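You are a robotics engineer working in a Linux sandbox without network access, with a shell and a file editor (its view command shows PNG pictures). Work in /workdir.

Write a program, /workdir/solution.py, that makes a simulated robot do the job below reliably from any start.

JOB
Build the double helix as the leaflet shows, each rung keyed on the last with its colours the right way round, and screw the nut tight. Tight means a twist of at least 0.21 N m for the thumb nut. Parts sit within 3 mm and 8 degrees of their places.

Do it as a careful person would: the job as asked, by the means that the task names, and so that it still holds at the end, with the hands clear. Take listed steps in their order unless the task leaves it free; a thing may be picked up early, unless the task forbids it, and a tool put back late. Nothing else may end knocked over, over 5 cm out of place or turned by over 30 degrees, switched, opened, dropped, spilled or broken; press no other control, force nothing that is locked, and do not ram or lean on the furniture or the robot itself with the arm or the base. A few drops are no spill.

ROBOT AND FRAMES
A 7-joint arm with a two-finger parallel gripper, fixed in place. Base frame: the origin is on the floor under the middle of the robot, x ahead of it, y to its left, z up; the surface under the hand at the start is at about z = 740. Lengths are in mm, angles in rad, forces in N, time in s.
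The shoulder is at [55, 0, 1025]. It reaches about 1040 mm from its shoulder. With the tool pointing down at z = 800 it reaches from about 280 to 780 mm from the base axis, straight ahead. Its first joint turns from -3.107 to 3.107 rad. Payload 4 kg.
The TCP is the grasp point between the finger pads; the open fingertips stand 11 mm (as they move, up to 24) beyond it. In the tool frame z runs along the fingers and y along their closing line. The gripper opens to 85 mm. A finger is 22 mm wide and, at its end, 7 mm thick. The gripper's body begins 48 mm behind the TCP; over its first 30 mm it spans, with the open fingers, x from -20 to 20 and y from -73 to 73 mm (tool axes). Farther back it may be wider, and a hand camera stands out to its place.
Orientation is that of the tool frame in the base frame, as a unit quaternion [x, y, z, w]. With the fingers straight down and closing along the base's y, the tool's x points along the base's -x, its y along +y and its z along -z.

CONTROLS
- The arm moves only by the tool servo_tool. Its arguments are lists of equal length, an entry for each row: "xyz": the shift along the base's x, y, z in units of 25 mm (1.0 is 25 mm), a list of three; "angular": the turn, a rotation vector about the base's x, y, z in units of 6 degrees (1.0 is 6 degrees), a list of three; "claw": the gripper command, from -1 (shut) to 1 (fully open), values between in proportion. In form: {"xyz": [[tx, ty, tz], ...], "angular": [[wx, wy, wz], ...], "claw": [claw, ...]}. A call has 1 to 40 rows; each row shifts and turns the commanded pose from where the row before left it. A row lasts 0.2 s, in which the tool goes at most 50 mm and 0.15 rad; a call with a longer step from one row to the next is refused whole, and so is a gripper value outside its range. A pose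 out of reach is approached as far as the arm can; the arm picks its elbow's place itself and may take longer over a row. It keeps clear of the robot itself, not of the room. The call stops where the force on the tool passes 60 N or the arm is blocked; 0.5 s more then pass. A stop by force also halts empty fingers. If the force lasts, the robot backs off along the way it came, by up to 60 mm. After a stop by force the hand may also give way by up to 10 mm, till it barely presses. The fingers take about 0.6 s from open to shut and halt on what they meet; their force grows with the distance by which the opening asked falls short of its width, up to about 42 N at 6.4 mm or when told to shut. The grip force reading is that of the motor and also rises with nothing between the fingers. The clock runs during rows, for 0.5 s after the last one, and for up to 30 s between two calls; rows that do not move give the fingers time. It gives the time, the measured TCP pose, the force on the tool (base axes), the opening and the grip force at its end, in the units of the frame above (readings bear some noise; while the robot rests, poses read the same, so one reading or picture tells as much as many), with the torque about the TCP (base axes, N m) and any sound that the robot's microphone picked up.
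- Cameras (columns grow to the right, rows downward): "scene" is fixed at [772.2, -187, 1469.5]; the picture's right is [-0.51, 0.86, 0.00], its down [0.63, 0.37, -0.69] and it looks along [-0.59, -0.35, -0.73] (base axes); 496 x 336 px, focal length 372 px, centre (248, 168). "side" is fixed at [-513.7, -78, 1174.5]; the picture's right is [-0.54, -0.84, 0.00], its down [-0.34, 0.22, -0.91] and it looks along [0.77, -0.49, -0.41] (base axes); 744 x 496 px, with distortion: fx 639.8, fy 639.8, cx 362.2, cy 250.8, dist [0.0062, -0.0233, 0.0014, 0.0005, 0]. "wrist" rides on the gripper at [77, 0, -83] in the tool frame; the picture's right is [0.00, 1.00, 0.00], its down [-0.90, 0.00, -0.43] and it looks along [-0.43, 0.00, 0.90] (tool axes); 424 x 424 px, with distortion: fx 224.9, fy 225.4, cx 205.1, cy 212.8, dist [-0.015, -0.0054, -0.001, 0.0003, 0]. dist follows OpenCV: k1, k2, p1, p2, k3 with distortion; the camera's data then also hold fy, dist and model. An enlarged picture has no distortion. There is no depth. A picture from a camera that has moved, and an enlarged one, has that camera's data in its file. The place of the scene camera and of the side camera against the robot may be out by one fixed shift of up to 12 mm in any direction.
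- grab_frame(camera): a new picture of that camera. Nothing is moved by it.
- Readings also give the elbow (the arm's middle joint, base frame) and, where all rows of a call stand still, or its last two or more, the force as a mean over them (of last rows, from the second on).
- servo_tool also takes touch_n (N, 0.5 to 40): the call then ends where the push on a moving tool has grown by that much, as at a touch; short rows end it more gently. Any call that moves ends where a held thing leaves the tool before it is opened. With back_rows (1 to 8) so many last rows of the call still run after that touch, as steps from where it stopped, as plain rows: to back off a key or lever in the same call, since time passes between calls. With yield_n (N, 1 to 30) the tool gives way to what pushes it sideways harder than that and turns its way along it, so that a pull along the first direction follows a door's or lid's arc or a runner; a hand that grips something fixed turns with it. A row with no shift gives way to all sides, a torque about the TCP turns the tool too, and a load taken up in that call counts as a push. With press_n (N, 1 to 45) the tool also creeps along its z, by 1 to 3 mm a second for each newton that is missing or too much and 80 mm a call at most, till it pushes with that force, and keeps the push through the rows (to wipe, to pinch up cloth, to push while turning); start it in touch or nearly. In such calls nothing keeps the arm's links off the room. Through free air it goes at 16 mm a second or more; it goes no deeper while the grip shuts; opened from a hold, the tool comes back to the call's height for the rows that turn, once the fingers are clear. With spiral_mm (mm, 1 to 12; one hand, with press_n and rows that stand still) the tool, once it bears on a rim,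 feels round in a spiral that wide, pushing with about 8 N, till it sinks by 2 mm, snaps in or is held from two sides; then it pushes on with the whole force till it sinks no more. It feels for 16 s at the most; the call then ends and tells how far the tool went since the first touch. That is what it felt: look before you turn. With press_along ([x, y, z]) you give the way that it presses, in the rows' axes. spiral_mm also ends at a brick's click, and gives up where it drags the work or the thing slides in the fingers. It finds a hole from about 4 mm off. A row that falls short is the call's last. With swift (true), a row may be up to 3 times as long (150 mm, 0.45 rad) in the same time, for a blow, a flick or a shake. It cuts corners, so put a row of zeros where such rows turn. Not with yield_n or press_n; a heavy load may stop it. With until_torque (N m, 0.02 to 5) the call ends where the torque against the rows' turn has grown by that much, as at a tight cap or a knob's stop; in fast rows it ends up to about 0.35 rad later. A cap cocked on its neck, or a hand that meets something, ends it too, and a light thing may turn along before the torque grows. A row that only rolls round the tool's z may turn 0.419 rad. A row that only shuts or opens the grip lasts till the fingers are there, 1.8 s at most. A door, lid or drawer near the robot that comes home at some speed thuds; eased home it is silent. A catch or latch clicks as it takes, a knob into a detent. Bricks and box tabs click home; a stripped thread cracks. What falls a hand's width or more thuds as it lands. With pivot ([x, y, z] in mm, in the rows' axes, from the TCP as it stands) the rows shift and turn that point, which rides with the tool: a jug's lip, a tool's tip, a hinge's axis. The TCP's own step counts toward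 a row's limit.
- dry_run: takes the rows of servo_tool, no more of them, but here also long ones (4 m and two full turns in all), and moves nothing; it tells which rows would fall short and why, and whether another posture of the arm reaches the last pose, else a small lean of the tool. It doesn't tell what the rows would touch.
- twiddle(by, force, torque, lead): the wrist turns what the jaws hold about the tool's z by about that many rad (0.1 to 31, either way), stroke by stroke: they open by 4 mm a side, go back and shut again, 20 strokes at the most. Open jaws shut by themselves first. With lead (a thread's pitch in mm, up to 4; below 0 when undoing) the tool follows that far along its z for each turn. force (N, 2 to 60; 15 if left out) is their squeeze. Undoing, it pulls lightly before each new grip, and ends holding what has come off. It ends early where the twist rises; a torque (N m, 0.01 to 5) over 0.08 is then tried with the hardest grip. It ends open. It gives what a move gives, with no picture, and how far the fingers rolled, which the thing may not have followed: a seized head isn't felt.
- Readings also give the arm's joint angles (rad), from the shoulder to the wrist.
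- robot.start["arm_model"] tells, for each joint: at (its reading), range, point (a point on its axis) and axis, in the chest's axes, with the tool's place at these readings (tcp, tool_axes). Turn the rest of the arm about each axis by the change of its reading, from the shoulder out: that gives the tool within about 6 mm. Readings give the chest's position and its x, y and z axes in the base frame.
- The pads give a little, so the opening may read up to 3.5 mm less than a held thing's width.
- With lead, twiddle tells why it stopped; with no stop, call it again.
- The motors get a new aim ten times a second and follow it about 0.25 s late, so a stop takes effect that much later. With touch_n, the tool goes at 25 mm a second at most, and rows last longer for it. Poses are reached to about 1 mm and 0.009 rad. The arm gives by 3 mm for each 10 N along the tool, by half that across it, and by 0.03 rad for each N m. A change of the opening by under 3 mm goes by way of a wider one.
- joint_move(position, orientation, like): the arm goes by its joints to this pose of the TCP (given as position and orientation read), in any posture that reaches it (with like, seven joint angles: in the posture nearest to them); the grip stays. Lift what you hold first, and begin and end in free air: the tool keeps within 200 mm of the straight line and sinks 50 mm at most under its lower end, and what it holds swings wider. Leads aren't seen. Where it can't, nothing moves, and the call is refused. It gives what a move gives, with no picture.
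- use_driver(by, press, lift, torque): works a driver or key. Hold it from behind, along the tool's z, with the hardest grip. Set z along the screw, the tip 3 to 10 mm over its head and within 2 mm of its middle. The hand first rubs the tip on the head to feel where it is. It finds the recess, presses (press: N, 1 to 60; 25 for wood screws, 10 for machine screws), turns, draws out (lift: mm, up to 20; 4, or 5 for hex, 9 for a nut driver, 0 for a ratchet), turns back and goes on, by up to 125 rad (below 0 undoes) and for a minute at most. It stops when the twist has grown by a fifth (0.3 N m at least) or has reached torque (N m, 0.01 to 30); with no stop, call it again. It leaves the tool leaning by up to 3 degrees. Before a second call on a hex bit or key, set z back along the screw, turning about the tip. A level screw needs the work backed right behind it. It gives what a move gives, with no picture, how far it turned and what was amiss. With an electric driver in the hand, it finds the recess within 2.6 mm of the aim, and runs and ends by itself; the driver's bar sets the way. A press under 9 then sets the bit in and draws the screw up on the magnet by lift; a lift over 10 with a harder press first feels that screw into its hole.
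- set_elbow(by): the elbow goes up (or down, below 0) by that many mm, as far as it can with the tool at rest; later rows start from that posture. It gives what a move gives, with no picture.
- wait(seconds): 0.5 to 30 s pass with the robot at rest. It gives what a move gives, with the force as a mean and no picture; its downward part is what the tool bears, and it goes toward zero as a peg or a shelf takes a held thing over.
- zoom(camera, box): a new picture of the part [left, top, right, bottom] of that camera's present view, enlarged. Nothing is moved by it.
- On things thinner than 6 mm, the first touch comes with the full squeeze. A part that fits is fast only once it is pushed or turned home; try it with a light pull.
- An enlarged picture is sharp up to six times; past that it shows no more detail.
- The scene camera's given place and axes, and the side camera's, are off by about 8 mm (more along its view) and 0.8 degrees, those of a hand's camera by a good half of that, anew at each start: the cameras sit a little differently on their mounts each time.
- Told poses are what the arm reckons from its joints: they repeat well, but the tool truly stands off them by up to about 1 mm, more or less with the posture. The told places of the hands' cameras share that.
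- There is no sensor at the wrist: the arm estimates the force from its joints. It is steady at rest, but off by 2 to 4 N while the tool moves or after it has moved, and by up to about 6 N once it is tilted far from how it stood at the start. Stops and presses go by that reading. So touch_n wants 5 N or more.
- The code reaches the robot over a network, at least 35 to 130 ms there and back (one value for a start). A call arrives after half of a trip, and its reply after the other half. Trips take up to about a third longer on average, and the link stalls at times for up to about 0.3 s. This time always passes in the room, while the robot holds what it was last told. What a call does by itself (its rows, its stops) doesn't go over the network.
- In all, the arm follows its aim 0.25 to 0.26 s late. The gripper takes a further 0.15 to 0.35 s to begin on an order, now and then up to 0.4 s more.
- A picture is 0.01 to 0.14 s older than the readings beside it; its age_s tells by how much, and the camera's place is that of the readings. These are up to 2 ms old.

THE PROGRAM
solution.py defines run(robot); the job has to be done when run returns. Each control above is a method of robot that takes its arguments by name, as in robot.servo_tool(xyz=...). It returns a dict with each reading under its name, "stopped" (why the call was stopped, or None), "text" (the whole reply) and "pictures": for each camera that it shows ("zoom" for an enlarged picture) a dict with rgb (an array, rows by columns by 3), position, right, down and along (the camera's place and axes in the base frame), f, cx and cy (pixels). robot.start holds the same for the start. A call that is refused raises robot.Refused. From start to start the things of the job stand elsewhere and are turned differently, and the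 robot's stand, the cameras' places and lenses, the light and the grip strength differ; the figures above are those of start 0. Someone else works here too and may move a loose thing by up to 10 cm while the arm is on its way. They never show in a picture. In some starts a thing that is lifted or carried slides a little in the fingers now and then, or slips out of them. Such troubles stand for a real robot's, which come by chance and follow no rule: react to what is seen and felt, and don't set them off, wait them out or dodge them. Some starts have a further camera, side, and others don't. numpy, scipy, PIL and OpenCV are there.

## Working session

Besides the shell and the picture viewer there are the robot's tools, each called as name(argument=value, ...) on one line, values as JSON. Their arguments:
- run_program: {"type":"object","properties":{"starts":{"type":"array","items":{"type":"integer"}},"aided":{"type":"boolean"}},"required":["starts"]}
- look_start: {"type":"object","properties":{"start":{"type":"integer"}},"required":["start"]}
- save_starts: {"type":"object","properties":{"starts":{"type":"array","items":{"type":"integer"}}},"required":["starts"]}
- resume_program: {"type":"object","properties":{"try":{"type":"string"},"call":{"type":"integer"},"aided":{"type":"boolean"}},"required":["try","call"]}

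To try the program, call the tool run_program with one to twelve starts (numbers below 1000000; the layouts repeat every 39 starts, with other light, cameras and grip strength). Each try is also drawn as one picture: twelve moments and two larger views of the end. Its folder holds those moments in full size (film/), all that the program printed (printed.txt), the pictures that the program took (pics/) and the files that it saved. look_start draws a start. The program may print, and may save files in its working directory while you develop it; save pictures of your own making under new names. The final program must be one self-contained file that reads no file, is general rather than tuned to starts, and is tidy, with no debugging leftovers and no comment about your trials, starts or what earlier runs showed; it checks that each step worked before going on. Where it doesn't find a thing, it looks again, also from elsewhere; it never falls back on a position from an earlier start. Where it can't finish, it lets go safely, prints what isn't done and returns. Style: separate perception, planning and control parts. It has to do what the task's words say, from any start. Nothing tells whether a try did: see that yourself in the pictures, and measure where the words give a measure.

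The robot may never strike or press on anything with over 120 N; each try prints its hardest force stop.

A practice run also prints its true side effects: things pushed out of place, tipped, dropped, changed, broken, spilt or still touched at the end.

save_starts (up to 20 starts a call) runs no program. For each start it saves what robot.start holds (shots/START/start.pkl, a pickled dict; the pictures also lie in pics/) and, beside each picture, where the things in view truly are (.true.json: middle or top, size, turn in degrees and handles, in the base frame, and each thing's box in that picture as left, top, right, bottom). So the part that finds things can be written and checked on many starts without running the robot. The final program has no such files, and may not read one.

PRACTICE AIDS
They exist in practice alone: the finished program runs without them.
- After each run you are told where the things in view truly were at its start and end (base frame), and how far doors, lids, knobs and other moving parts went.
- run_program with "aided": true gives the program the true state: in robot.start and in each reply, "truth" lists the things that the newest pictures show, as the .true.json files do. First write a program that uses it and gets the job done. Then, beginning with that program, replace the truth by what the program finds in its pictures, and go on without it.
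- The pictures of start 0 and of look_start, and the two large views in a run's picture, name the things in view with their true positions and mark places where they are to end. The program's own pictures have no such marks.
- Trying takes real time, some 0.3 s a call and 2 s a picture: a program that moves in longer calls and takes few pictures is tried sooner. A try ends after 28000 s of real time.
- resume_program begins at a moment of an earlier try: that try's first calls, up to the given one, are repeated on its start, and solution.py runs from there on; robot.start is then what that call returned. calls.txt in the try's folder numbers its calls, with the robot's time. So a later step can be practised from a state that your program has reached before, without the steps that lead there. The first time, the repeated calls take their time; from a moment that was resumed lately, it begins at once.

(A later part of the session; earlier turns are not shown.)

run_program(starts=[0,13,14,16,17,18,19,42])

```text
start 0: the program ran to its end; ended at 844 s after 462 calls; force stops 0; side effects: none; picture: runs/032_start0/film.png
truly, at the start (base frame, mm): helix stand middle [178.0, -559.0, 847.0], turned -75.0 degrees; red and yellow rung middle [282.0, -351.0, 752.0], turned 82.0 degrees; green and blue rung middle [-152.0, -507.0, 752.0], turned -149.0 degrees; red and yellow rung middle [23.0, -546.0, 753.0], turned -89.0 degrees; green and blue rung middle [550.0, -512.0, 753.0], turned -75.0 degrees; green and blue rung middle [176.0, -363.0, 753.0], turned -20.0 degrees; red and yellow rung middle [311.0, -576.0, 753.0], turned 95.0 degrees; green and blue rung middle [18.0, -367.0, 753.0], turned 120.0 degrees; red and yellow rung middle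 [-46.0, -586.0, 753.0], turned -98.0 degrees; red and yellow rung middle [402.0, -553.0, 753.0], turned -86.0 degrees; green and blue rung middle [417.0, -370.0, 753.0], turned -81.0 degrees; thumb nut middle [375.0, -681.0, 749.0], turned 58.0 degrees; helix leaflet middle [68.0, -816.0, 873.0], turned 166.0 degrees
truly, at the end (base frame, mm): helix stand middle [178.0, -560.0, 847.0], turned -75.0 degrees; red and yellow rung middle [178.0, -560.0, 778.0], turned -75.0 degrees; green and blue rung middle [178.0, -560.0, 846.0], turned -110.0 degrees; red and yellow rung middle [178.0, -559.0, 863.0], turned 105.0 degrees; green and blue rung middle [178.0, -560.0, 795.0], turned -39.0 degrees; green and blue rung middle [178.0, -560.0, 880.0], turned 141.0 degrees; red and yellow rung middle [178.0, -559.0, 812.0], turned 177.0 degrees; green and blue rung middle [178.0, -559.0, 829.0], turned -146.0 degrees; red and yellow rung middle [178.0, -560.0, 914.0], turned -147.0 degrees; red and yellow rung middle [178.0, -560.0, 897.0], turned -3.0 degrees; green and blue rung middle [178.0, -560.0, 931.0], turned 69.0 degrees; thumb nut middle [178.0, -560.0, 949.0], turned 28.0 degrees; helix leaflet middle [68.0, -816.0, 873.0], turned 166.0 degrees
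.] F[0.5, 1.0, 0.0] o47.5 j[-1.5  1.1 -0.9  1.2  0.9  1.2 -0.7]   [598.33 1.02 0.85 -0.23]
#118 neighbours #119 measure measure nut 0.97 <0.2 0.3 0.7|0.0 -0.0 0.3> 0.00
shut t617 <337.7 -518.8 766.7|0.0 0.2 -74.6> e[-0.1  0.2 -0.3] F[-0.8, 0.0, 2.0] o31.9 j[-1.5  1.1 -0.9  1.3  0.9  1.1 -0.8]  
#120 held held 0.99 <0.7 -0.1 25.9|0.1 0.3 -74.8>
travel True t625 <177.7 -558.0 1025.1|-0.3 0.0 -78.0> e[0. 0. 0.] F[0.2, 0.7, 0.0] o31.9 j[-1.8  0.9 -1.1  1.   0.7  1.7 -0.4]   [649.32 1.50 1.00 -0.00]
#121 held held 1.00 <0.6 -0.0 25.8|0.3 0.2 -74.8>
#122 stand stand 0.89 0.83 <177.6 -559.0 740.7|0.0 0.1 -74.6>
top rung 0.84 <0.6 0.0 -0.4|0.1 -0.1 -0.0>
#123 held held 1.00 <0.3 0.0 25.5|0.2 0.1 -74.6>
over tip t630 <178.1 -559.0 983.8|-0.3 0.0 -78.0> e[0.2 0.  0.2] F[-0.9, -0.7, 0.8] o31.9 j[-1.8  0.9 -1.1  1.1  0.7  1.5 -0.4]   <0.3 0.2 0.5|0.2 0.2 -0.0>
#124 held held 0.98 <0.5 0.1 25.6|0.4 0.3 -74.8>
threaded t631 <177.7 -559.1 973.8|-0.3 -0.1 -77.9> e[ 0. -0.  2.] F[0.3, 0.1, 4.1] o31.9 j[-1.8  0.9 -1.1  1.1  0.8  1.5 -0.5]   207.46
#125 nut_on_rod nut on rod 0.98 <0.2 0.0 206.1|0.2 0.0 75.4>
nut 206.07 t664 <177.8 -559.3 968.8|-0.5 -0.3 -77.7> e[0. 0. 0.] F[0.1, 0.1, 0.6] o47.2 j[-1.5  0.7 -0.4  1.1  0.3  1.4 -0.2]  ['fingers rolled: 6.283', 'strokes: 4']
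#126 nut_on_rod nut on rod 0.97 <-0.3 -0.1 203.7|-0.1 0.1 78.2>
nut 203.71 t715 <177.3 -559.1 970.6|-0.6 -0.0 134.8> e[0. 0. 0.] F[-0.8, 0.7, 0.9] o47.5 j[-1.   0.8  0.8  1.1 -0.5  1.4 -2.2]  ['fingers rolled: 12.008', 'strokes: 5']
#127 nut_on_rod nut on rod 0.97 <-0.2 -0.1 201.2|0.0 -0.1 81.6>
nut 201.16 t776 <178.0 -559.7 968.2|-0.5 -0.9 167.1> e[0. 0. 0.] F[-0.5, 0.2, 1.0] o47.5 j[-1.   0.8  0.7  1.1 -0.4  1.4 -1.7]  ['fingers rolled: 12.008', 'strokes: 5']
!! t830 <177.9 -559.2 967.8|0.4 0.5 -120.8> e[0. 0. 0.] F[-0.2, -0.7, 0.4] o47.5 j[-1.2  0.7  0.4  1.1 -0.3  1.4 -0.6] the twist at the wrist rose to the torque asked for ['fingers rolled: 7.732', 'strokes: 5']
#128 nut_on_rod nut on rod 0.96 <0.2 -0.1 199.8|0.1 -0.2 79.6>
nut 199.83 t830 <177.9 -559.2 967.8|0.4 0.5 -120.8> e[0. 0. 0.] F[-0.2, -0.7, 0.4] o47.5 j[-1.2  0.7  0.4  1.1 -0.3  1.4 -0.6] the twist at the wrist rose to the torque asked for ['fingers rolled: 7.732', 'strokes: 5']
!! t842 <177.4 -559.9 966.9|0.2 0.1 -128.2> e[0. 0. 0.] F[0.2, 0.6, 0.6] o44.9 j[-1.1  0.7  0.5  1.1 -0.3  1.4 -0.7] the twist at the wrist rose to the torque asked for ['fingers rolled: 0.017', 'strokes: 2']
Done: all rungs sit in their places and the nut is tight.

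start 13: the program ran to its end; ended at 1026 s after 599 calls; force stops 0; side effects: none; picture: runs/032_start13/film.png
truly, at the start (base frame, mm): helix stand middle [70.0, -383.0, 847.0], turned -158.0 degrees; red and yellow rung middle [206.0, -375.0, 753.0], turned -88.0 degrees; green and blue rung middle [-245.0, -549.0, 753.0], turned 70.0 degrees; red and yellow rung middle [40.0, -615.0, 753.0], turned -122.0 degrees; green and blue rung middle [373.0, -442.0, 753.0], turned 96.0 degrees; green and blue rung middle [-70.0, -389.0, 753.0], turned -97.0 degrees; red and yellow rung middle [201.0, -610.0, 753.0], turned 71.0 degrees; green and blue rung middle [-176.0, -377.0, 753.0], turned 97.0 degrees; red and yellow rung middle [-80.0, -542.0, 753.0], turned -112.0 degrees; red and yellow rung middle [323.0, -584.0, 753.0], turned -76.0 degrees; green and blue rung middle [271.0, -377.0, 753.0], turned -93.0 degrees; thumb nut middle [467.0, -474.0, 749.0], turned 35.0 degrees
truly, at the end (base frame, mm): helix stand middle [70.0, -383.0, 847.0], turned -158.0 degrees; red and yellow rung middle [69.0, -383.0, 914.0], turned 129.0 degrees; green and blue rung middle [70.0, -383.0, 880.0], turned 57.0 degrees; red and yellow rung middle [70.0, -383.0, 812.0], turned 94.0 degrees; green and blue rung middle [70.0, -383.0, 846.0], turned 165.0 degrees; green and blue rung middle [70.0, -383.0, 795.0], turned -122.0 degrees; red and yellow rung middle [70.0, -383.0, 778.0], turned -158.0 degrees; green and blue rung middle [69.0, -382.0, 829.0], turned 130.0 degrees; red and yellow rung middle [70.0, -382.0, 897.0], turned -87.0 degrees; red and yellow rung middle [70.0, -382.0, 863.0], turned 21.0 degrees; green and blue rung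 middle [69.0, -383.0, 931.0], turned -15.0 degrees; thumb nut middle [70.0, -383.0, 949.0], turned -71.0 degrees
ure nut 0.98 <-0.3 -0.5 1.4|0.0 0.0 0.3> 0.00
shut t799 <467.7 -474.5 767.1|-0.3 0.0 -40.2> e[ 0.7 -0.1  1. ] F[0.8, 1.4, 3.0] o30.7 j[-0.9  1.  -0.2  1.1  0.2  1.   0.1]  
#143 held held 0.98 <-0.2 0.1 27.0|-0.0 -0.3 -44.3>
travel True t808 <69.7 -383.0 1026.1|-0.0 -0.3 -88.7> e[0. 0. 0.] F[1.2, 0.6, 0.8] o30.7 j[-1.5  0.2  0.1  1.7 -0.   1.2  0. ]   [491.89 1.24 0.94 0.00]
#144 held held 0.73 <-0.7 0.5 27.1|-0.2 -0.3 -42.7>
#145 stand stand 0.90 0.76 <69.7 -382.1 739.6|-0.1 0.0 -158.3>
top rung 0.89 <0.4 0.4 -0.6|-0.4 -0.1 -0.2>
#146 held held 0.71 <-0.3 0.4 26.5|0.1 -0.3 -39.8>
over tip t813 <70.4 -382.0 983.2|0.1 -0.4 -84.1> e[0.1 0.2 0. ] F[0.9, 1.6, 0.6] o30.7 j[-1.5  0.2  0.1  1.8 -0.   1.1  0.1]   <-0.1 0.5 0.1|-0.1 -0.0 0.0>
#147 held held 0.99 <-0.0 0.2 26.8|0.2 -0.6 -35.1>
threaded t815 <69.8 -382.6 974.0|0.1 -0.4 -84.7> e[-0.4 -0.2  0. ] F[1.5, 0.4, -0.2] o30.0 j[-1.5  0.2  0.1  1.8 -0.   1.1  0.1] stopped in row 4: the force on the tool changed by as much as was asked; the commanded pose now lies on the row's line,   207.56
#148 nut_on_rod nut on rod 0.98 <0.0 0.4 205.6|0.0 0.1 170.8>
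nut 205.65 t846 <70.1 -382.8 973.0|0.2 0.6 96.2> e[0. 0. 0.] F[1.2, 1.3, 0.5] o44.4 j[-0.6  0.6  1.5  1.8 -0.6  1.3 -2.4]  ['fingers rolled: 6.283', 'strokes: 4']
#149 nut_on_rod nut on rod 0.99 <-0.2 -0.2 204.1|0.0 -0.1 146.5>
nut 204.08 t905 <70.0 -382.5 969.0|0.1 1.2 128.3> e[0. 0. 0.] F[-0.3, 1.5, -1.8] o44.4 j[-0.7  0.5  1.3  1.9 -0.5  1.2 -1.9]  ['fingers rolled: 12.008', 'strokes: 5']
#150 nut_on_rod nut on rod 0.96 <-0.2 0.3 201.2|-0.0 -0.1 146.1>
nut 201.23 t966 <70.3 -383.0 966.6|-0.0 0.1 160.8> e[0. 0. 0.] F[1.1, 1.7, 0.8] o44.4 j[-0.7  0.4  1.1  1.8 -0.4  1.1 -1.5]  ['fingers rolled: 12.008', 'strokes: 5']
!! t1012 <70.1 -382.5 964.6|-0.4 -0.1 94.6> e[0. 0. 0.] F[1.2, 1.3, 0.4] o44.4 j[-0.6  0.6  1.4  1.9 -0.6  1.3 -2.4] the twist at the wrist rose to the torque asked for ['fingers rolled: 7.767', 'strokes: 5']
#151 nut_on_rod nut on rod 0.95 <-0.0 0.3 199.1|-0.0 -0.1 153.9>
nut 199.06 t1012 <70.1 -382.5 964.6|-0.4 -0.1 94.6> e[0. 0. 0.] F[1.2, 1.3, 0.4] o44.4 j[-0.6  0.6  1.4  1.9 -0.6  1.3 -2.4] the twist at the wrist rose to the torque asked for ['fingers rolled: 7.767', 'strokes: 5']
!! t1024 <70.3 -382.4 964.8|-0.1 -0.4 87.8> e[0. 0. 0.] F[0.9, 0.4, -1.1] o44.4 j[-0.6  0.6  1.5  1.9 -0.6  1.3 -2.5] the twist at the wrist rose to the torque asked for ['fingers rolled: 0.017', 'strokes: 2']
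Done: all rungs sit in their places and the nut is tight.

start 14: the program ran to its end; ended at 715 s after 412 calls; force stops 0; side effects: none; picture: runs/032_start14/film.png
truly, at the start (base frame, mm): helix stand middle [409.0, -382.0, 847.0], turned -58.0 degrees; red and yellow rung middle [365.0, -166.0, 753.0], turned -45.0 degrees; green and blue rung middle [102.0, -544.0, 752.0], turned 82.0 degrees; red and yellow rung middle [330.0, -495.0, 753.0], turned -43.0 degrees; green and blue rung middle [519.0, -51.0, 753.0], turned 148.0 degrees; green and blue rung middle [222.0, -292.0, 753.0], turned -66.0 degrees; red and yellow rung middle [566.0, -328.0, 753.0], turned 134.0 degrees; green and blue rung middle [138.0, -414.0, 753.0], turned 132.0 degrees; red and yellow rung middle [220.0, -520.0, 753.0], turned -45.0 degrees; red and yellow rung middle [582.0, -228.0, 753.0], turned -45.0 degrees; green and blue rung middle [431.0, -85.0, 753.0], turned -30.0 degrees; thumb nut middle [618.0, -96.0, 749.0], turned 92.0 degrees; short thermometer middle [843.0, -15.0, 848.0], turned -135.0 degrees
truly, at the end (base frame, mm): helix stand middle [409.0, -382.0, 847.0], turned -58.0 degrees; red and yellow rung middle [410.0, -382.0, 863.0], turned 122.0 degrees; green and blue rung middle [410.0, -382.0, 880.0], turned 157.0 degrees; red and yellow rung middle [410.0, -383.0, 778.0], turned -59.0 degrees; green and blue rung middle [410.0, -382.0, 795.0], turned -22.0 degrees; green and blue rung middle [409.0, -383.0, 829.0], turned -130.0 degrees; red and yellow rung middle [409.0, -382.0, 897.0], turned 13.0 degrees; green and blue rung middle [410.0, -382.0, 931.0], turned 85.0 degrees; red and yellow rung middle [410.0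, -382.0, 812.0], turned -166.0 degrees; red and yellow rung middle [410.0, -382.0, 914.0], turned -131.0 degrees; green and blue rung middle [409.0, -382.0, 846.0], turned -95.0 degrees; thumb nut middle [409.0, -382.0, 949.0], turned 18.0 degrees; helix leaflet middle [528.0, -615.0, 873.0], turned -135.0 degrees
0.96 <0.5 2.0 1.6|-0.0 0.0 0.3> 0.00
shut t494 <618.2 -96.6 765.9|0.1 0.2 -12.7> e[-0.2 -0.5 -0.2] F[0.4, 1.0, 0.3] o30.8 j[ 0.1  0.9  0.5  1.4 -0.5  0.9  0.3]  
#109 held held 1.00 <0.1 0.7 25.7|-1.3 -0.1 -15.1>
travel True t502 <410.2 -381.7 1023.8|1.5 0.4 -47.2> e[0. 0. 0.] F[0.3, 0.0, -0.3] o30.8 j[-0.4  0.6  0.8  1.2 -0.4  1.5  0.3]   [604.06 1.40 0.98 0.02]
#110 held held 1.00 <0.3 0.4 25.4|-1.3 -0.1 -15.1>
#111 stand stand 0.88 0.74 <409.8 -382.7 740.5|-0.0 0.0 -58.3>
top rung 0.86 <-0.5 0.2 -1.0|0.1 -0.1 -0.2>
#112 held held 1.00 <0.4 -0.0 25.6|-1.3 0.1 -15.0>
over tip t506 <409.0 -382.8 983.1|1.5 0.5 -47.6> e[-0.2  0.   0. ] F[-0.6, -0.2, 0.9] o30.8 j[-0.4  0.6  0.8  1.3 -0.4  1.4  0.4]   <-0.4 -0.0 0.0|0.3 0.0 -0.2>
#113 held held 1.00 <0.7 0.1 25.7|-1.1 0.1 -15.3>
threaded t508 <409.5 -382.5 972.8|0.9 0.4 -47.5> e[0.1 0.4 0. ] F[0.0, 0.7, 0.5] o30.8 j[-0.4  0.6  0.8  1.4 -0.4  1.3  0.4] stopped in row 4: the force on the tool changed by as much as was asked; the commanded pose now lies on the row's line,   206.63
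#114 nut_on_rod nut on rod 0.98 <-0.6 0.0 205.5|-0.0 -0.2 62.4>
nut 205.51 t531 <409.8 -382.4 971.3|-0.7 -0.3 132.2> e[0. 0. 0.] F[0.9, 1.6, 0.0] o45.6 j[-0.3  0.8  1.1  1.4 -0.7  1.4 -2.6]  ['fingers rolled: 6.283', 'strokes: 3']
#115 nut_on_rod nut on rod 0.94 <-0.7 -0.2 203.2|0.0 -0.1 65.8>
nut 203.17 t590 <409.4 -382.1 969.9|0.6 -0.2 164.8> e[0. 0. 0.] F[0.8, -0.4, 0.9] o44.8 j[-0.3  0.7  0.9  1.4 -0.5  1.3 -2.2]  ['fingers rolled: 12.008', 'strokes: 5']
#116 nut_on_rod nut on rod 0.97 <-0.4 -0.5 200.8|-0.1 -0.1 67.7>
nut 200.79 t649 <409.5 -382.1 967.5|0.3 0.2 -162.9> e[0. 0. 0.] F[0.6, 1.2, -0.4] o44.8 j[-0.4  0.6  0.7  1.4 -0.4  1.3 -1.7]  ['fingers rolled: 12.008', 'strokes: 5']
!! t701 <409.4 -381.9 964.9|-0.2 0.1 -90.0> e[0. 0. 0.] F[-0.4, -1.1, -0.8] o44.8 j[-0.6  0.6  0.4  1.4 -0.2  1.2 -0.6] the twist at the wrist rose to the torque asked for ['fingers rolled: 7.906', 'strokes: 5']
#117 nut_on_rod nut on rod 0.94 <-0.3 -0.4 199.1|0.2 -0.0 50.2>
nut 199.11 t701 <409.4 -381.9 964.9|-0.2 0.1 -90.0> e[0. 0. 0.] F[-0.4, -1.1, -0.8] o44.8 j[-0.6  0.6  0.4  1.4 -0.2  1.2 -0.6] the twist at the wrist rose to the torque asked for ['fingers rolled: 7.906', 'strokes: 5']
!! t714 <409.7 -382.4 966.0|-0.3 0.3 -94.6> e[0. 0. 0.] F[-0.8, 0.4, 0.0] o44.8 j[-0.6  0.6  0.4  1.4 -0.2  1.3 -0.6] the twist at the wrist rose to the torque asked for ['fingers rolled: 0.017', 'strokes: 2']
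Done: all rungs sit in their places and the nut is tight.

start 16: the program ran to its end; ended at 1844 s after 1024 calls; force stops 1, the hardest at 73 N; side effects: none; picture: runs/032_start16/film.png
truly, at the start (base frame, mm): helix stand middle [220.0, -411.0, 847.0], turned -69.0 degrees; red and yellow rung middle [359.0, -431.0, 753.0], turned -92.0 degrees; green and blue rung middle [-95.0, -592.0, 753.0], turned 82.0 degrees; red and yellow rung middle [135.0, -596.0, 753.0], turned -116.0 degrees; green and blue rung middle [524.0, -429.0, 753.0], turned 119.0 degrees; green and blue rung middle [85.0, -445.0, 753.0], turned -88.0 degrees; red and yellow rung middle [268.0, -609.0, 753.0], turned 66.0 degrees; green and blue rung middle [-7.0, -416.0, 753.0], turned 88.0 degrees; red and yellow rung middle [-7.0, -583.0, 753.0], turned -81.0 degrees; red and yellow rung middle [443.0, -581.0, 753.0], turned -85.0 degrees; green and blue rung middle [435.0, -445.0, 753.0], turned -94.0 degrees; thumb nut middle [525.0, -602.0, 749.0], turned -113.0 degrees
truly, at the end (base frame, mm): helix stand middle [220.0, -454.0, 847.0], turned -45.0 degrees; red and yellow rung middle [220.0, -454.0, 812.0], turned -153.0 degrees; green and blue rung middle [-95.0, -592.0, 753.0], turned 82.0 degrees; red and yellow rung middle [219.0, -454.0, 897.0], turned 32.0 degrees; green and blue rung middle [220.0, -454.0, 880.0], turned 174.0 degrees; green and blue rung middle [219.0, -454.0, 795.0], turned -9.0 degrees; red and yellow rung middle [220.0, -454.0, 778.0], turned -45.0 degrees; green and blue rung middle [220.0, -454.0, 829.0], turned -117.0 degrees; red and yellow rung middle [220.0, -453.0, 914.0], turned -111.0 degrees; red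 and yellow rung middle [220.0, -454.0, 863.0], turned 136.0 degrees; green and blue rung middle [220.0, -453.0, 846.0], turned -81.0 degrees; thumb nut middle [525.0, -602.0, 749.0], turned -113.0 degrees
]
stock 5 <219.9 -453.6 740.4|0.0 0.0 -45.2> [[green <-94.4 -592.6 740.6|0.0 0.0 82.7>] [nut <525.7 -602.4 740.5|0.0 0.0 7.1>]]
travel True t1793 <398.8 -514.3 1057.1|-0.0 -20.3 -56.7> e[0. 0. 0.] F[0.0, 0.4, -1.0] o85.1 j[-0.9  0.5  0.1  1.2 -0.1  1.1  0.1]  ['stops so far: 1, the hardest at 73 N'] [603.27 1.07 0.88 -0.00]
stock 6 <219.9 -453.6 740.4|0.0 0.0 -45.2> [[green <-94.4 -592.6 740.6|0.0 0.0 82.7>] [nut <525.7 -602.4 740.5|0.0 0.0 7.1>]]
travel True t1800 <375.0 -167.3 1055.1|-0.1 -20.1 -27.8> e[0. 0. 0.] F[0.3, -0.5, 0.8] o85.1 j[-0.6 -0.1 -0.1  2.  -0.   0.9  0. ]  ['stops so far: 1, the hardest at 73 N'] [407.84 0.91 0.79 0.00]
stock 7 <219.9 -453.6 740.4|0.0 0.0 -45.2> [[green <-94.4 -592.6 740.6|0.0 0.0 82.7>] [nut <525.7 -602.4 740.5|0.0 0.0 7.1>]]
travel True t1806 <230.9 -288.8 1056.9|-0.1 -20.1 -59.5> e[0. 0. 0.] F[1.4, 1.6, 0.8] o85.1 j[-0.8 -0.2  0.2  2.   0.1  0.9 -0.1]  ['stops so far: 1, the hardest at 73 N'] [395.90 0.92 0.80 0.00]
stock 8 <219.9 -453.6 740.4|0.0 0.0 -45.2> [[green <-94.4 -592.6 740.6|0.0 0.0 82.7>] [nut <525.7 -602.4 740.5|0.0 0.0 7.1>]]
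travel True t1812 <71.0 -335.6 1056.6|0.4 -20.0 -88.1> e[0. 0. 0.] F[1.4, 0.4, 2.1] o85.1 j[-1.  -0.2  0.4  2.   0.1  0.9 -0.1]  ['stops so far: 1, the hardest at 73 N'] [395.90 0.92 0.80 -0.00]
stock 9 <219.9 -453.6 740.4|0.0 0.0 -45.2> [[green <-94.4 -592.6 740.6|0.0 0.0 82.7>] [nut <525.7 -602.4 740.5|0.0 0.0 7.1>]]
travel True t1819 <-115.6 -310.1 1056.1|-0.2 -20.3 -119.5> e[0. 0. 0.] F[1.4, 0.3, 0.8] o85.1 j[-1.3 -0.2  0.7  2.   0.2  0.9 -0.2]  ['stops so far: 1, the hardest at 73 N'] [407.84 0.91 0.79 0.00]
stock 10 <219.9 -453.6 740.4|0.0 0.0 -45.2> [[green <-94.4 -592.6 740.6|0.0 0.0 82.7>] [nut <525.7 -602.4 740.5|0.0 0.0 7.1>]]
travel True t1826 <-303.3 -307.4 1115.9|-0.2 -19.9 -139.6> e[0. 0. 0.] F[1.5, 0.9, 2.3] o85.1 j[-1.6  0.2  1.   1.6 -0.2  1.1  0.2]  ['stops so far: 1, the hardest at 73 N'] [531.98 1.11 0.90 -0.00]
stock 11 <219.9 -453.6 740.4|0.0 0.0 -45.2> [[green <-94.4 -592.6 740.6|0.0 0.0 82.7>] [nut <525.7 -602.4 740.5|0.0 0.0 7.1>]]
travel True t1841 <531.7 -65.0 1116.3|0.5 -19.9 -8.7> e[0. 0. 0.] F[0.0, 0.4, -0.6] o85.1 j[-0.2  0.1 -0.   1.5 -0.   1.1 -0. ]  ['stops so far: 1, the hardest at 73 N'] [531.98 1.11 0.90 0.00]
stock 12 <219.9 -453.6 740.4|0.0 0.0 -45.2> [[green <-94.4 -592.6 740.6|0.0 0.0 82.7>] [nut <525.7 -602.4 740.5|0.0 0.0 7.1>]]
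Setback: no red and yellow rung is within reach.
Not done: 2 rungs are not in place and the nut is not tight.

start 17: the program ran to its end; ended at 852 s after 513 calls; force stops 0; side effects: none; picture: runs/032_start17/film.png
truly, at the start (base frame, mm): helix stand middle [492.0, -319.0, 847.0], turned -158.0 degrees; red and yellow rung middle [534.0, -166.0, 753.0], turned -39.0 degrees; green and blue rung middle [291.0, -558.0, 752.0], turned -96.0 degrees; red and yellow rung middle [466.0, -501.0, 753.0], turned -44.0 degrees; green and blue rung middle [718.0, -53.0, 753.0], turned 149.0 degrees; green and blue rung middle [348.0, -369.0, 753.0], turned -47.0 degrees; red and yellow rung middle [639.0, -262.0, 753.0], turned 131.0 degrees; green and blue rung middle [247.0, -414.0, 753.0], turned 147.0 degrees; red and yellow rung middle [396.0, -523.0, 753.0], turned -48.0 degrees; red and yellow rung middle [736.0, -206.0, 753.0], turned -24.0 degrees; green and blue rung middle [611.0, -91.0, 753.0], turned -56.0 degrees; thumb nut middle [819.0, -101.0, 749.0], turned -24.0 degrees
truly, at the end (base frame, mm): helix stand middle [492.0, -319.0, 847.0], turned -158.0 degrees; red and yellow rung middle [493.0, -319.0, 778.0], turned -158.0 degrees; green and blue rung middle [492.0, -319.0, 931.0], turned -13.0 degrees; red and yellow rung middle [492.0, -319.0, 897.0], turned -85.0 degrees; green and blue rung middle [492.0, -319.0, 829.0], turned 130.0 degrees; green and blue rung middle [493.0, -319.0, 795.0], turned -122.0 degrees; red and yellow rung middle [492.0, -320.0, 914.0], turned 131.0 degrees; green and blue rung middle [493.0, -320.0, 880.0], turned 60.0 degrees; red and yellow rung middle [493.0, -319.0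, 863.0], turned 23.0 degrees; red and yellow rung middle [493.0, -319.0, 812.0], turned 94.0 degrees; green and blue rung middle [493.0, -319.0, 846.0], turned 165.0 degrees; thumb nut middle [492.0, -319.0, 949.0], turned -172.0 degrees; helix leaflet middle [766.0, -444.0, 873.0], turned -132.0 degrees
nut 1.00 <0.1 -0.1 0.6|-0.0 0.0 -0.2> 0.00
shut t631 <632.7 -100.1 766.0|-0.1 -0.1 -14.8> e[ 0.1 -0.3 -0.3] F[3.1, 2.1, 4.0] o30.8 j[-0.2  0.9 -0.   1.3  0.   0.9 -0.1]  
#133 held held 1.00 <0.1 0.4 26.0|-0.6 -0.5 -45.3>
travel True t638 <492.4 -320.3 1024.0|0.9 0.1 -35.9> e[0. 0. 0.] F[3.0, 2.5, 1.2] o30.8 j[-0.6  0.6  0.1  1.1 -0.   1.4  0. ]   [620.62 1.43 0.99 0.01]
#134 held held 0.99 <-0.2 0.3 25.9|-0.6 -0.7 -45.5>
#135 stand stand 0.94 0.88 <492.3 -319.9 739.5|0.1 -0.0 -155.8>
top rung 0.86 <-0.6 0.5 -0.3|-0.0 0.1 0.2>
#136 held held 1.00 <0.2 0.0 25.4|-0.6 -0.6 -50.1>
over tip t642 <491.5 -319.6 982.0|0.9 -0.0 -41.2> e[-0.2  0.1  0.1] F[2.5, 1.6, 1.5] o30.0 j[-0.6  0.6  0.1  1.3 -0.1  1.3 -0. ]   <-0.4 0.2 0.2|-0.1 -0.1 0.0>
#137 held held 0.99 <-0.3 0.2 25.3|-0.9 -0.4 -50.5>
threaded t644 <492.9 -320.3 972.7|0.8 0.5 -41.2> e[ 1.  -0.5  0. ] F[1.3, 3.1, 1.9] o30.0 j[-0.6  0.6  0.1  1.3 -0.1  1.3 -0. ] stopped in row 4: the force on the tool changed by as much as was asked; the commanded pose now lies on the row's line,   207.90
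#138 nut_on_rod nut on rod 0.99 <0.3 -0.5 206.8|-0.1 -0.0 166.2>
nut 206.76 t666 <491.8 -318.2 971.4|-0.3 0.1 138.8> e[0. 0. 0.] F[1.7, 0.0, 1.6] o44.4 j[-0.2  0.7  0.9  1.3 -0.5  1.4 -2.8]  ['fingers rolled: 6.283', 'strokes: 3']
#139 nut_on_rod nut on rod 0.99 <0.8 -0.7 205.1|-0.2 -0.2 168.9>
nut 205.11 t725 <491.8 -319.3 970.7|0.3 0.4 171.7> e[0. 0. 0.] F[2.7, 1.8, 2.5] o44.8 j[-0.2  0.7  0.8  1.3 -0.5  1.3 -2.3]  ['fingers rolled: 12.008', 'strokes: 5']
#140 nut_on_rod nut on rod 0.98 <0.2 -0.2 201.8|-0.0 -0.0 142.8>
nut 201.83 t784 <491.8 -319.1 969.9|0.7 0.7 -155.8> e[0. 0. 0.] F[2.8, 3.0, 0.3] o44.8 j[-0.3  0.6  0.6  1.3 -0.4  1.3 -1.8]  ['fingers rolled: 12.008', 'strokes: 5']
!! t838 <491.7 -318.4 964.5|0.2 1.1 -56.6> e[0. 0. 0.] F[2.9, 1.7, 0.4] o44.4 j[-0.5  0.6  0.2  1.3 -0.1  1.3 -0.2] the twist at the wrist rose to the torque asked for ['fingers rolled: 8.412', 'strokes: 5']
#141 nut_on_rod nut on rod 0.95 <0.1 0.2 200.1|0.0 0.1 164.8>
nut 200.15 t838 <491.7 -318.4 964.5|0.2 1.1 -56.6> e[0. 0. 0.] F[2.9, 1.7, 0.4] o44.4 j[-0.5  0.6  0.2  1.3 -0.1  1.3 -0.2] the twist at the wrist rose to the torque asked for ['fingers rolled: 8.412', 'strokes: 5']
!! t851 <492.4 -320.0 965.1|0.2 -0.0 -57.6> e[0. 0. 0.] F[1.6, 1.9, 1.3] o44.8 j[-0.5  0.6  0.2  1.3 -0.1  1.3 -0.3] the twist at the wrist rose to the torque asked for ['fingers rolled: 0.017', 'strokes: 2']
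Done: all rungs sit in their places and the nut is tight.

start 18: the program ran to its end; ended at 769 s after 461 calls; force stops 0; side effects: none; picture: runs/032_start18/film.png
truly, at the start (base frame, mm): helix stand middle [169.0, -478.0, 847.0], turned 172.0 degrees; red and yellow rung middle [308.0, -388.0, 753.0], turned -99.0 degrees; green and blue rung middle [-157.0, -577.0, 752.0], turned -106.0 degrees; red and yellow rung middle [37.0, -532.0, 753.0], turned -101.0 degrees; green and blue rung middle [513.0, -410.0, 752.0], turned -95.0 degrees; green and blue rung middle [36.0, -385.0, 753.0], turned -89.0 degrees; red and yellow rung middle [301.0, -528.0, 753.0], turned 75.0 degrees; green and blue rung middle [-89.0, -387.0, 753.0], turned 91.0 degrees; red and yellow rung middle [-66.0, -545.0, 753.0], turned -98.0 degrees; red and yellow rung middle [434.0, -560.0, 753.0], turned -94.0 degrees; green and blue rung middle [385.0, -373.0, 753.0], turned -90.0 degrees; thumb nut middle [537.0, -631.0, 749.0], turned 173.0 degrees; helix leaflet middle [87.0, -797.0, 873.0], turned 167.0 degrees
truly, at the end (base frame, mm): helix stand middle [169.0, -478.0, 847.0], turned 172.0 degrees; red and yellow rung middle [169.0, -478.0, 778.0], turned 172.0 degrees; green and blue rung middle [168.0, -477.0, 829.0], turned 100.0 degrees; red and yellow rung middle [168.0, -478.0, 863.0], turned -8.0 degrees; green and blue rung middle [168.0, -478.0, 880.0], turned 28.0 degrees; green and blue rung middle [169.0, -478.0, 795.0], turned -152.0 degrees; red and yellow rung middle [169.0, -478.0, 812.0], turned 64.0 degrees; green and blue rung middle [168.0, -478.0, 931.0], turned -44.0 degrees; red and yellow rung middle [168.0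, -477.0, 914.0], turned 100.0 degrees; red and yellow rung middle [168.0, -478.0, 897.0], turned -116.0 degrees; green and blue rung middle [169.0, -478.0, 846.0], turned 136.0 degrees; thumb nut middle [169.0, -478.0, 949.0], turned 170.0 degrees; helix leaflet middle [87.0, -797.0, 873.0], turned 167.0 degrees
0.8  1.2  0.7  1.2 -0.3]   [597.63 1.01 0.85 0.11]
#119 neighbours #120 measure measure nut 0.99 <0.2 -0.1 0.7|-0.0 0.0 -0.1> 0.00
shut t548 <428.7 -458.6 766.5|0.1 0.0 -45.2> e[-0.3 -0.5  0.1] F[-0.6, -1.2, 1.9] o30.8 j[-1.2  1.1 -0.7  1.3  0.8  1.1 -0.4]  
#121 held held 0.98 <-0.4 -0.2 26.2|0.0 -0.2 -105.1>
travel True t555 <168.4 -478.8 1025.4|0.2 -0.1 -77.2> e[0. 0. 0.] F[-0.8, -2.2, -1.1] o30.8 j[-1.8  0.6 -0.9  1.3  0.4  1.4 -0.3]   [580.38 1.35 0.98 0.00]
#122 held held 1.00 <-0.3 -0.0 25.6|0.2 -0.2 -105.2>
#123 stand stand 0.95 0.83 <168.8 -477.7 739.9|0.0 -0.0 171.9>
top rung 0.86 <-0.5 -0.1 -0.3|-0.2 0.0 0.2>
#124 held held 1.00 <-0.4 0.2 25.8|0.1 -0.2 -105.4>
over tip t559 <169.4 -478.5 983.0|0.2 -0.1 -77.8> e[ 0.1 -0.2  0.1] F[-2.3, -1.2, 1.8] o30.8 j[-1.8  0.6 -0.8  1.4  0.5  1.3 -0.4]   <-0.0 -0.6 0.3|-0.0 0.0 -0.3>
#125 held held 1.00 <0.2 -0.2 24.9|0.3 0.0 -113.0>
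threaded t561 <168.7 -477.9 972.6|0.1 -0.1 -77.8> e[-0.4  0.1  1.4] F[-0.9, -2.6, 4.8] o29.6 j[-1.8  0.6 -0.8  1.4  0.5  1.3 -0.4]   207.80
#126 nut_on_rod nut on rod 0.93 <0.7 -0.3 206.3|-0.2 -0.1 -166.5>
nut 206.34 t584 <168.5 -478.0 971.6|-0.1 0.2 102.3> e[0. 0. 0.] F[-0.3, -0.2, 0.9] o44.8 j[-0.8  0.6  1.   1.5 -0.6  1.3 -2.7]  ['fingers rolled: 6.283', 'strokes: 3']
#127 nut_on_rod nut on rod 0.95 <0.6 -0.1 203.9|-0.1 -0.1 -164.5>
nut 203.90 t642 <168.6 -478.1 970.3|-0.2 0.9 135.0> e[0. 0. 0.] F[-0.4, -2.2, 0.7] o44.8 j[-0.8  0.6  1.   1.5 -0.5  1.3 -2.1]  ['fingers rolled: 12.008', 'strokes: 5']
#128 nut_on_rod nut on rod 0.99 <0.7 0.2 201.6|-0.1 -0.1 -162.2>
nut 201.60 t702 <168.6 -478.2 966.8|-0.7 0.0 167.3> e[0. 0. 0.] F[-0.4, -2.7, 1.9] o44.8 j[-0.9  0.6  0.8  1.5 -0.5  1.3 -1.6]  ['fingers rolled: 12.008', 'strokes: 5']
!! t754 <168.7 -478.2 965.1|-0.6 0.4 -112.4> e[0. 0. 0.] F[0.3, -2.0, 0.7] o44.8 j[-1.   0.5  0.5  1.5 -0.3  1.2 -0.4] the twist at the wrist rose to the torque asked for ['fingers rolled: 7.854', 'strokes: 6']
#129 nut_on_rod nut on rod 0.97 <0.4 0.3 200.1|0.1 -0.0 -172.3>
nut 200.06 t754 <168.7 -478.2 965.1|-0.6 0.4 -112.4> e[0. 0. 0.] F[0.3, -2.0, 0.7] o44.8 j[-1.   0.5  0.5  1.5 -0.3  1.2 -0.4] the twist at the wrist rose to the torque asked for ['fingers rolled: 7.854', 'strokes: 6']
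!! t768 <168.4 -478.4 965.6|0.1 0.2 -121.6> e[0. 0. 0.] F[-1.2, -2.2, 0.7] o44.8 j[-1.   0.5  0.5  1.5 -0.3  1.2 -0.5] the twist at the wrist rose to the torque asked for ['fingers rolled: 0.017', 'strokes: 2']
Done: all rungs sit in their places and the nut is tight.

start 19: the program ran to its end; ended at 787 s after 436 calls; force stops 0; side effects: none; picture: runs/032_start19/film.png
truly, at the start (base frame, mm): helix stand middle [174.0, -595.0, 847.0], turned -6.0 degrees; red and yellow rung middle [300.0, -472.0, 753.0], turned -89.0 degrees; green and blue rung middle [-139.0, -635.0, 753.0], turned 71.0 degrees; red and yellow rung middle [51.0, -644.0, 753.0], turned -82.0 degrees; green and blue rung middle [483.0, -459.0, 753.0], turned 107.0 degrees; green and blue rung middle [37.0, -510.0, 753.0], turned -86.0 degrees; red and yellow rung middle [296.0, -631.0, 753.0], turned 92.0 degrees; green and blue rung middle [-63.0, -493.0, 753.0], turned 94.0 degrees; red and yellow rung middle [-24.0, -702.0, 753.0], turned -92.0 degrees; red and yellow rung middle [420.0, -634.0, 753.0], turned -83.0 degrees; green and blue rung middle [402.0, -478.0, 753.0], turned -89.0 degrees; thumb nut middle [549.0, -568.0, 749.0], turned 166.0 degrees
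truly, at the end (base frame, mm): helix stand middle [174.0, -595.0, 847.0], turned -6.0 degrees; red and yellow rung middle [174.0, -596.0, 897.0], turned 66.0 degrees; green and blue rung middle [175.0, -596.0, 931.0], turned 138.0 degrees; red and yellow rung middle [174.0, -596.0, 812.0], turned -114.0 degrees; green and blue rung middle [175.0, -595.0, 880.0], turned -150.0 degrees; green and blue rung middle [174.0, -596.0, 795.0], turned 30.0 degrees; red and yellow rung middle [175.0, -596.0, 778.0], turned -6.0 degrees; green and blue rung middle [174.0, -596.0, 829.0], turned -78.0 degrees; red and yellow rung middle [175.0, -596.0, 914.0], turned -78.0 degrees; red and yellow rung middle [175.0, -595.0, 863.0], turned 174.0 degrees; green and blue rung middle [174.0, -595.0, 846.0], turned -42.0 degrees; thumb nut middle [174.0, -595.0, 949.0], turned 95.0 degrees; helix leaflet middle [281.0, -858.0, 873.0], turned -171.0 degrees
9, 1.6] o47.9 j[-1.2  0.9 -0.6  1.3  0.5  1.1 -0.2]   [591.38 1.00 0.84 0.17]
#111 neighbours #112 measure measure nut 0.99 <-0.0 -0.2 0.5|-0.0 0.0 -0.3> 0.00
shut t563 <393.5 -476.2 766.8|0.2 -0.2 -45.0> e[-0.6  0.1 -0. ] F[0.5, -0.3, 0.7] o31.9 j[-1.2  1.  -0.5  1.3  0.5  1.  -0.2]  
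#113 held held 1.00 <0.7 -0.1 26.2|-0.1 -0.4 -44.7>
travel True t570 <173.9 -595.7 1025.5|0.4 -0.3 -78.9> e[0. 0. 0.] F[1.2, -1.9, 1.3] o31.9 j[-1.6  0.8 -0.5  0.8  0.3  1.6 -0.2]   [679.92 1.59 1.00 0.00]
#114 held held 1.00 <0.4 -0.1 26.1|-0.0 -0.6 -44.8>
#115 stand stand 0.91 0.76 <174.0 -596.0 740.6|-0.0 0.0 -5.5>
top rung 0.88 <0.7 0.0 -0.6|0.1 -0.0 0.4>
#116 held held 1.00 <0.5 -0.4 25.5|-0.1 -0.5 -44.8>
over tip t574 <172.7 -595.1 982.7|0.4 -0.1 -79.5> e[-0.3  0.1 -0.1] F[1.7, -1.3, 0.8] o31.9 j[-1.6  0.8 -0.5  0.9  0.4  1.5 -0.2]   <-0.9 -0.1 -0.3|0.1 0.1 -0.2>
#117 held held 0.99 <0.7 0.0 25.9|-0.1 -0.5 -44.7>
threaded t576 <174.0 -595.6 973.9|0.3 -0.2 -79.4> e[ 0.5 -0.2  2.4] F[0.3, 0.5, 4.9] o31.9 j[-1.6  0.8 -0.5  0.9  0.4  1.5 -0.2]   207.48
#118 nut_on_rod nut on rod 0.97 <-0.0 -0.2 206.0|0.0 0.1 1.2>
nut 205.97 t609 <174.0 -595.9 973.5|0.5 -0.5 -79.1> e[0. 0. 0.] F[0.8, 0.2, 1.0] o47.9 j[-1.5  0.8 -0.2  0.9  0.1  1.4 -0.1]  ['fingers rolled: 6.283', 'strokes: 4']
#119 nut_on_rod nut on rod 0.95 <-0.3 0.4 203.9|-0.2 0.1 4.1>
nut 203.86 t659 <174.2 -595.5 970.4|0.5 0.6 133.2> e[0. 0. 0.] F[0.6, -0.3, 1.5] o47.9 j[-1.1  0.8  0.7  1.  -0.5  1.5 -2.3]  ['fingers rolled: 12.008', 'strokes: 5']
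#120 nut_on_rod nut on rod 0.98 <-0.4 -0.0 201.5|-0.1 -0.0 7.3>
nut 201.51 t718 <174.0 -594.9 969.0|0.4 0.9 166.0> e[0. 0. 0.] F[1.6, -1.4, 1.3] o47.9 j[-1.1  0.8  0.6  1.  -0.5  1.5 -1.7]  ['fingers rolled: 12.008', 'strokes: 5']
!! t773 <174.1 -595.4 966.5|-0.5 0.2 -58.7> e[0. 0. 0.] F[1.5, -0.4, 1.3] o47.3 j[-1.3  0.8  0.2  1.  -0.1  1.4  0.4] the twist at the wrist rose to the torque asked for ['fingers rolled: 8.011', 'strokes: 5']
#121 nut_on_rod nut on rod 0.98 <0.3 -0.1 199.8|-0.1 0.2 -4.3>
nut 199.84 t773 <174.1 -595.4 966.5|-0.5 0.2 -58.7> e[0. 0. 0.] F[1.5, -0.4, 1.3] o47.3 j[-1.3  0.8  0.2  1.  -0.1  1.4  0.4] the twist at the wrist rose to the torque asked for ['fingers rolled: 8.011', 'strokes: 5']
!! t786 <174.3 -596.0 967.0|-0.1 -0.2 -67.8> e[0. 0. 0.] F[0.3, -1.1, 0.4] o46.5 j[-1.3  0.8  0.2  1.  -0.1  1.4  0.3] the twist at the wrist rose to the torque asked for ['fingers rolled: 0.017', 'strokes: 2']
Done: all rungs sit in their places and the nut is tight.

start 42: the program ran to its end; ended at 889 s after 514 calls; force stops 0; side effects: none; picture: runs/032_start42/film.png
truly, at the start (base frame, mm): helix stand middle [122.0, -459.0, 847.0], turned -97.0 degrees; red and yellow rung middle [258.0, -404.0, 753.0], turned -76.0 degrees; green and blue rung middle [-201.0, -480.0, 752.0], turned 167.0 degrees; red and yellow rung middle [49.0, -670.0, 753.0], turned -82.0 degrees; green and blue rung middle [415.0, -447.0, 753.0], turned 101.0 degrees; green and blue rung middle [-21.0, -444.0, 753.0], turned -84.0 degrees; red and yellow rung middle [153.0, -669.0, 753.0], turned 119.0 degrees; green and blue rung middle [-91.0, -424.0, 753.0], turned 86.0 degrees; red and yellow rung middle [-80.0, -641.0, 753.0], turned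 -118.0 degrees; red and yellow rung middle [332.0, -651.0, 753.0], turned -70.0 degrees; green and blue rung middle [332.0, -497.0, 753.0], turned -89.0 degrees; thumb nut middle [454.0, -573.0, 749.0], turned 29.0 degrees
truly, at the end (base frame, mm): helix stand middle [122.0, -459.0, 847.0], turned -97.0 degrees; red and yellow rung middle [122.0, -459.0, 863.0], turned 83.0 degrees; green and blue rung middle [122.0, -459.0, 829.0], turned -170.0 degrees; red and yellow rung middle [121.0, -459.0, 914.0], turned -170.0 degrees; green and blue rung middle [122.0, -458.0, 931.0], turned 46.0 degrees; green and blue rung middle [122.0, -459.0, 795.0], turned -62.0 degrees; red and yellow rung middle [122.0, -459.0, 778.0], turned -98.0 degrees; green and blue rung middle [122.0, -459.0, 846.0], turned -135.0 degrees; red and yellow rung middle [122.0, -459.0, 897.0], turned -26.0 degrees; red and yellow rung middle [121.0, -459.0, 812.0], turned 154.0 degrees; green and blue rung middle [122.0, -459.0, 880.0], turned 118.0 degrees; thumb nut middle [122.0, -459.0, 949.0], turned -72.0 degrees
j[-0.9  1.2  0.1  0.6 -0.1  1.4  0.2]   [701.11 1.37 0.98 0.16]
#128 neighbours #129 measure measure nut 0.96 <0.9 -2.3 1.0|0.0 0.0 0.6> 0.00
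shut t666 <453.5 -573.7 766.1|-0.2 0.1 -45.7> e[-0.3 -0.2  0.4] F[-0.9, -0.2, -2.1] o30.8 j[-0.9  1.2  0.1  0.7 -0.1  1.3  0.2]  
#130 held held 0.99 <0.1 -0.3 26.3|-0.2 -0.4 -44.3>
travel True t675 <121.8 -458.3 1025.7|0.6 0.0 -82.1> e[0. 0. 0.] F[0.0, -0.8, -1.6] o30.8 j[-1.2  0.4  0.3  1.4 -0.1  1.3  0.1]   [555.52 1.31 0.97 0.01]
#131 held held 0.98 <-0.1 -0.1 25.9|0.0 -0.5 -44.3>
#132 stand stand 0.95 0.90 <122.0 -458.3 739.3|-0.0 0.0 -97.0>
top rung 0.85 <-0.5 0.1 0.1|-0.0 0.1 0.3>
#133 held held 0.98 <-0.1 -0.1 25.9|-0.1 -0.6 -44.4>
over tip t679 <121.8 -458.8 982.5|0.2 -0.3 -82.6> e[ 0.  -0.2  0.1] F[-0.8, -2.5, -2.2] o30.8 j[-1.2  0.4  0.3  1.5 -0.1  1.2  0.1]   <0.3 -0.3 0.3|-0.1 0.2 -0.2>
#134 held held 1.00 <-0.1 -0.2 26.0|0.3 -1.1 -43.1>
threaded t680 <121.4 -458.7 973.5|0.5 -0.8 -82.1> e[-0.3 -0.4  2.8] F[-0.1, -2.4, 3.8] o30.4 j[-1.2  0.4  0.3  1.6 -0.2  1.2  0.1]   208.24
#135 nut_on_rod nut on rod 0.98 <-0.2 -0.4 206.8|0.0 0.0 83.2>
nut 206.75 t703 <121.7 -458.0 972.4|0.1 0.8 98.0> e[0. 0. 0.] F[-1.8, -0.9, -2.4] o45.6 j[-0.7  0.6  1.2  1.6 -0.6  1.3 -2.6]  ['fingers rolled: 6.283', 'strokes: 3']
#136 nut_on_rod nut on rod 0.99 <0.2 -0.4 204.3|-0.0 -0.0 85.2>
nut 204.35 t762 <122.0 -458.4 970.5|0.7 0.4 130.4> e[0. 0. 0.] F[0.5, -1.2, -0.7] o44.9 j[-0.8  0.6  1.1  1.6 -0.5  1.3 -2.1]  ['fingers rolled: 12.008', 'strokes: 5']
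#137 nut_on_rod nut on rod 1.00 <0.2 -0.3 202.2|0.0 -0.1 87.5>
nut 202.16 t822 <122.0 -458.1 967.9|0.6 0.3 162.8> e[0. 0. 0.] F[1.4, 0.6, -1.9] o44.9 j[-0.9  0.5  0.9  1.6 -0.4  1.2 -1.6]  ['fingers rolled: 12.008', 'strokes: 5']
!! t874 <121.4 -458.6 966.3|-0.3 1.1 -136.8> e[0. 0. 0.] F[1.2, -0.7, -2.7] o44.9 j[-1.   0.5  0.6  1.6 -0.3  1.2 -0.7] the twist at the wrist rose to the torque asked for ['fingers rolled: 8.255', 'strokes: 6']
#138 nut_on_rod nut on rod 0.97 <0.4 -0.2 200.4|0.2 -0.2 87.0>
nut 200.44 t874 <121.4 -458.6 966.3|-0.3 1.1 -136.8> e[0. 0. 0.] F[1.2, -0.7, -2.7] o44.9 j[-1.   0.5  0.6  1.6 -0.3  1.2 -0.7] the twist at the wrist rose to the torque asked for ['fingers rolled: 8.255', 'strokes: 6']
!! t887 <121.3 -459.0 965.7|-0.1 0.0 -138.9> e[0. 0. 0.] F[0.9, -1.0, -1.9] o44.9 j[-1.   0.5  0.7  1.6 -0.3  1.2 -0.7] the twist at the wrist rose to the torque asked for ['fingers rolled: 0.017', 'strokes: 2']
Done: all rungs sit in their places and the nut is tight.
```

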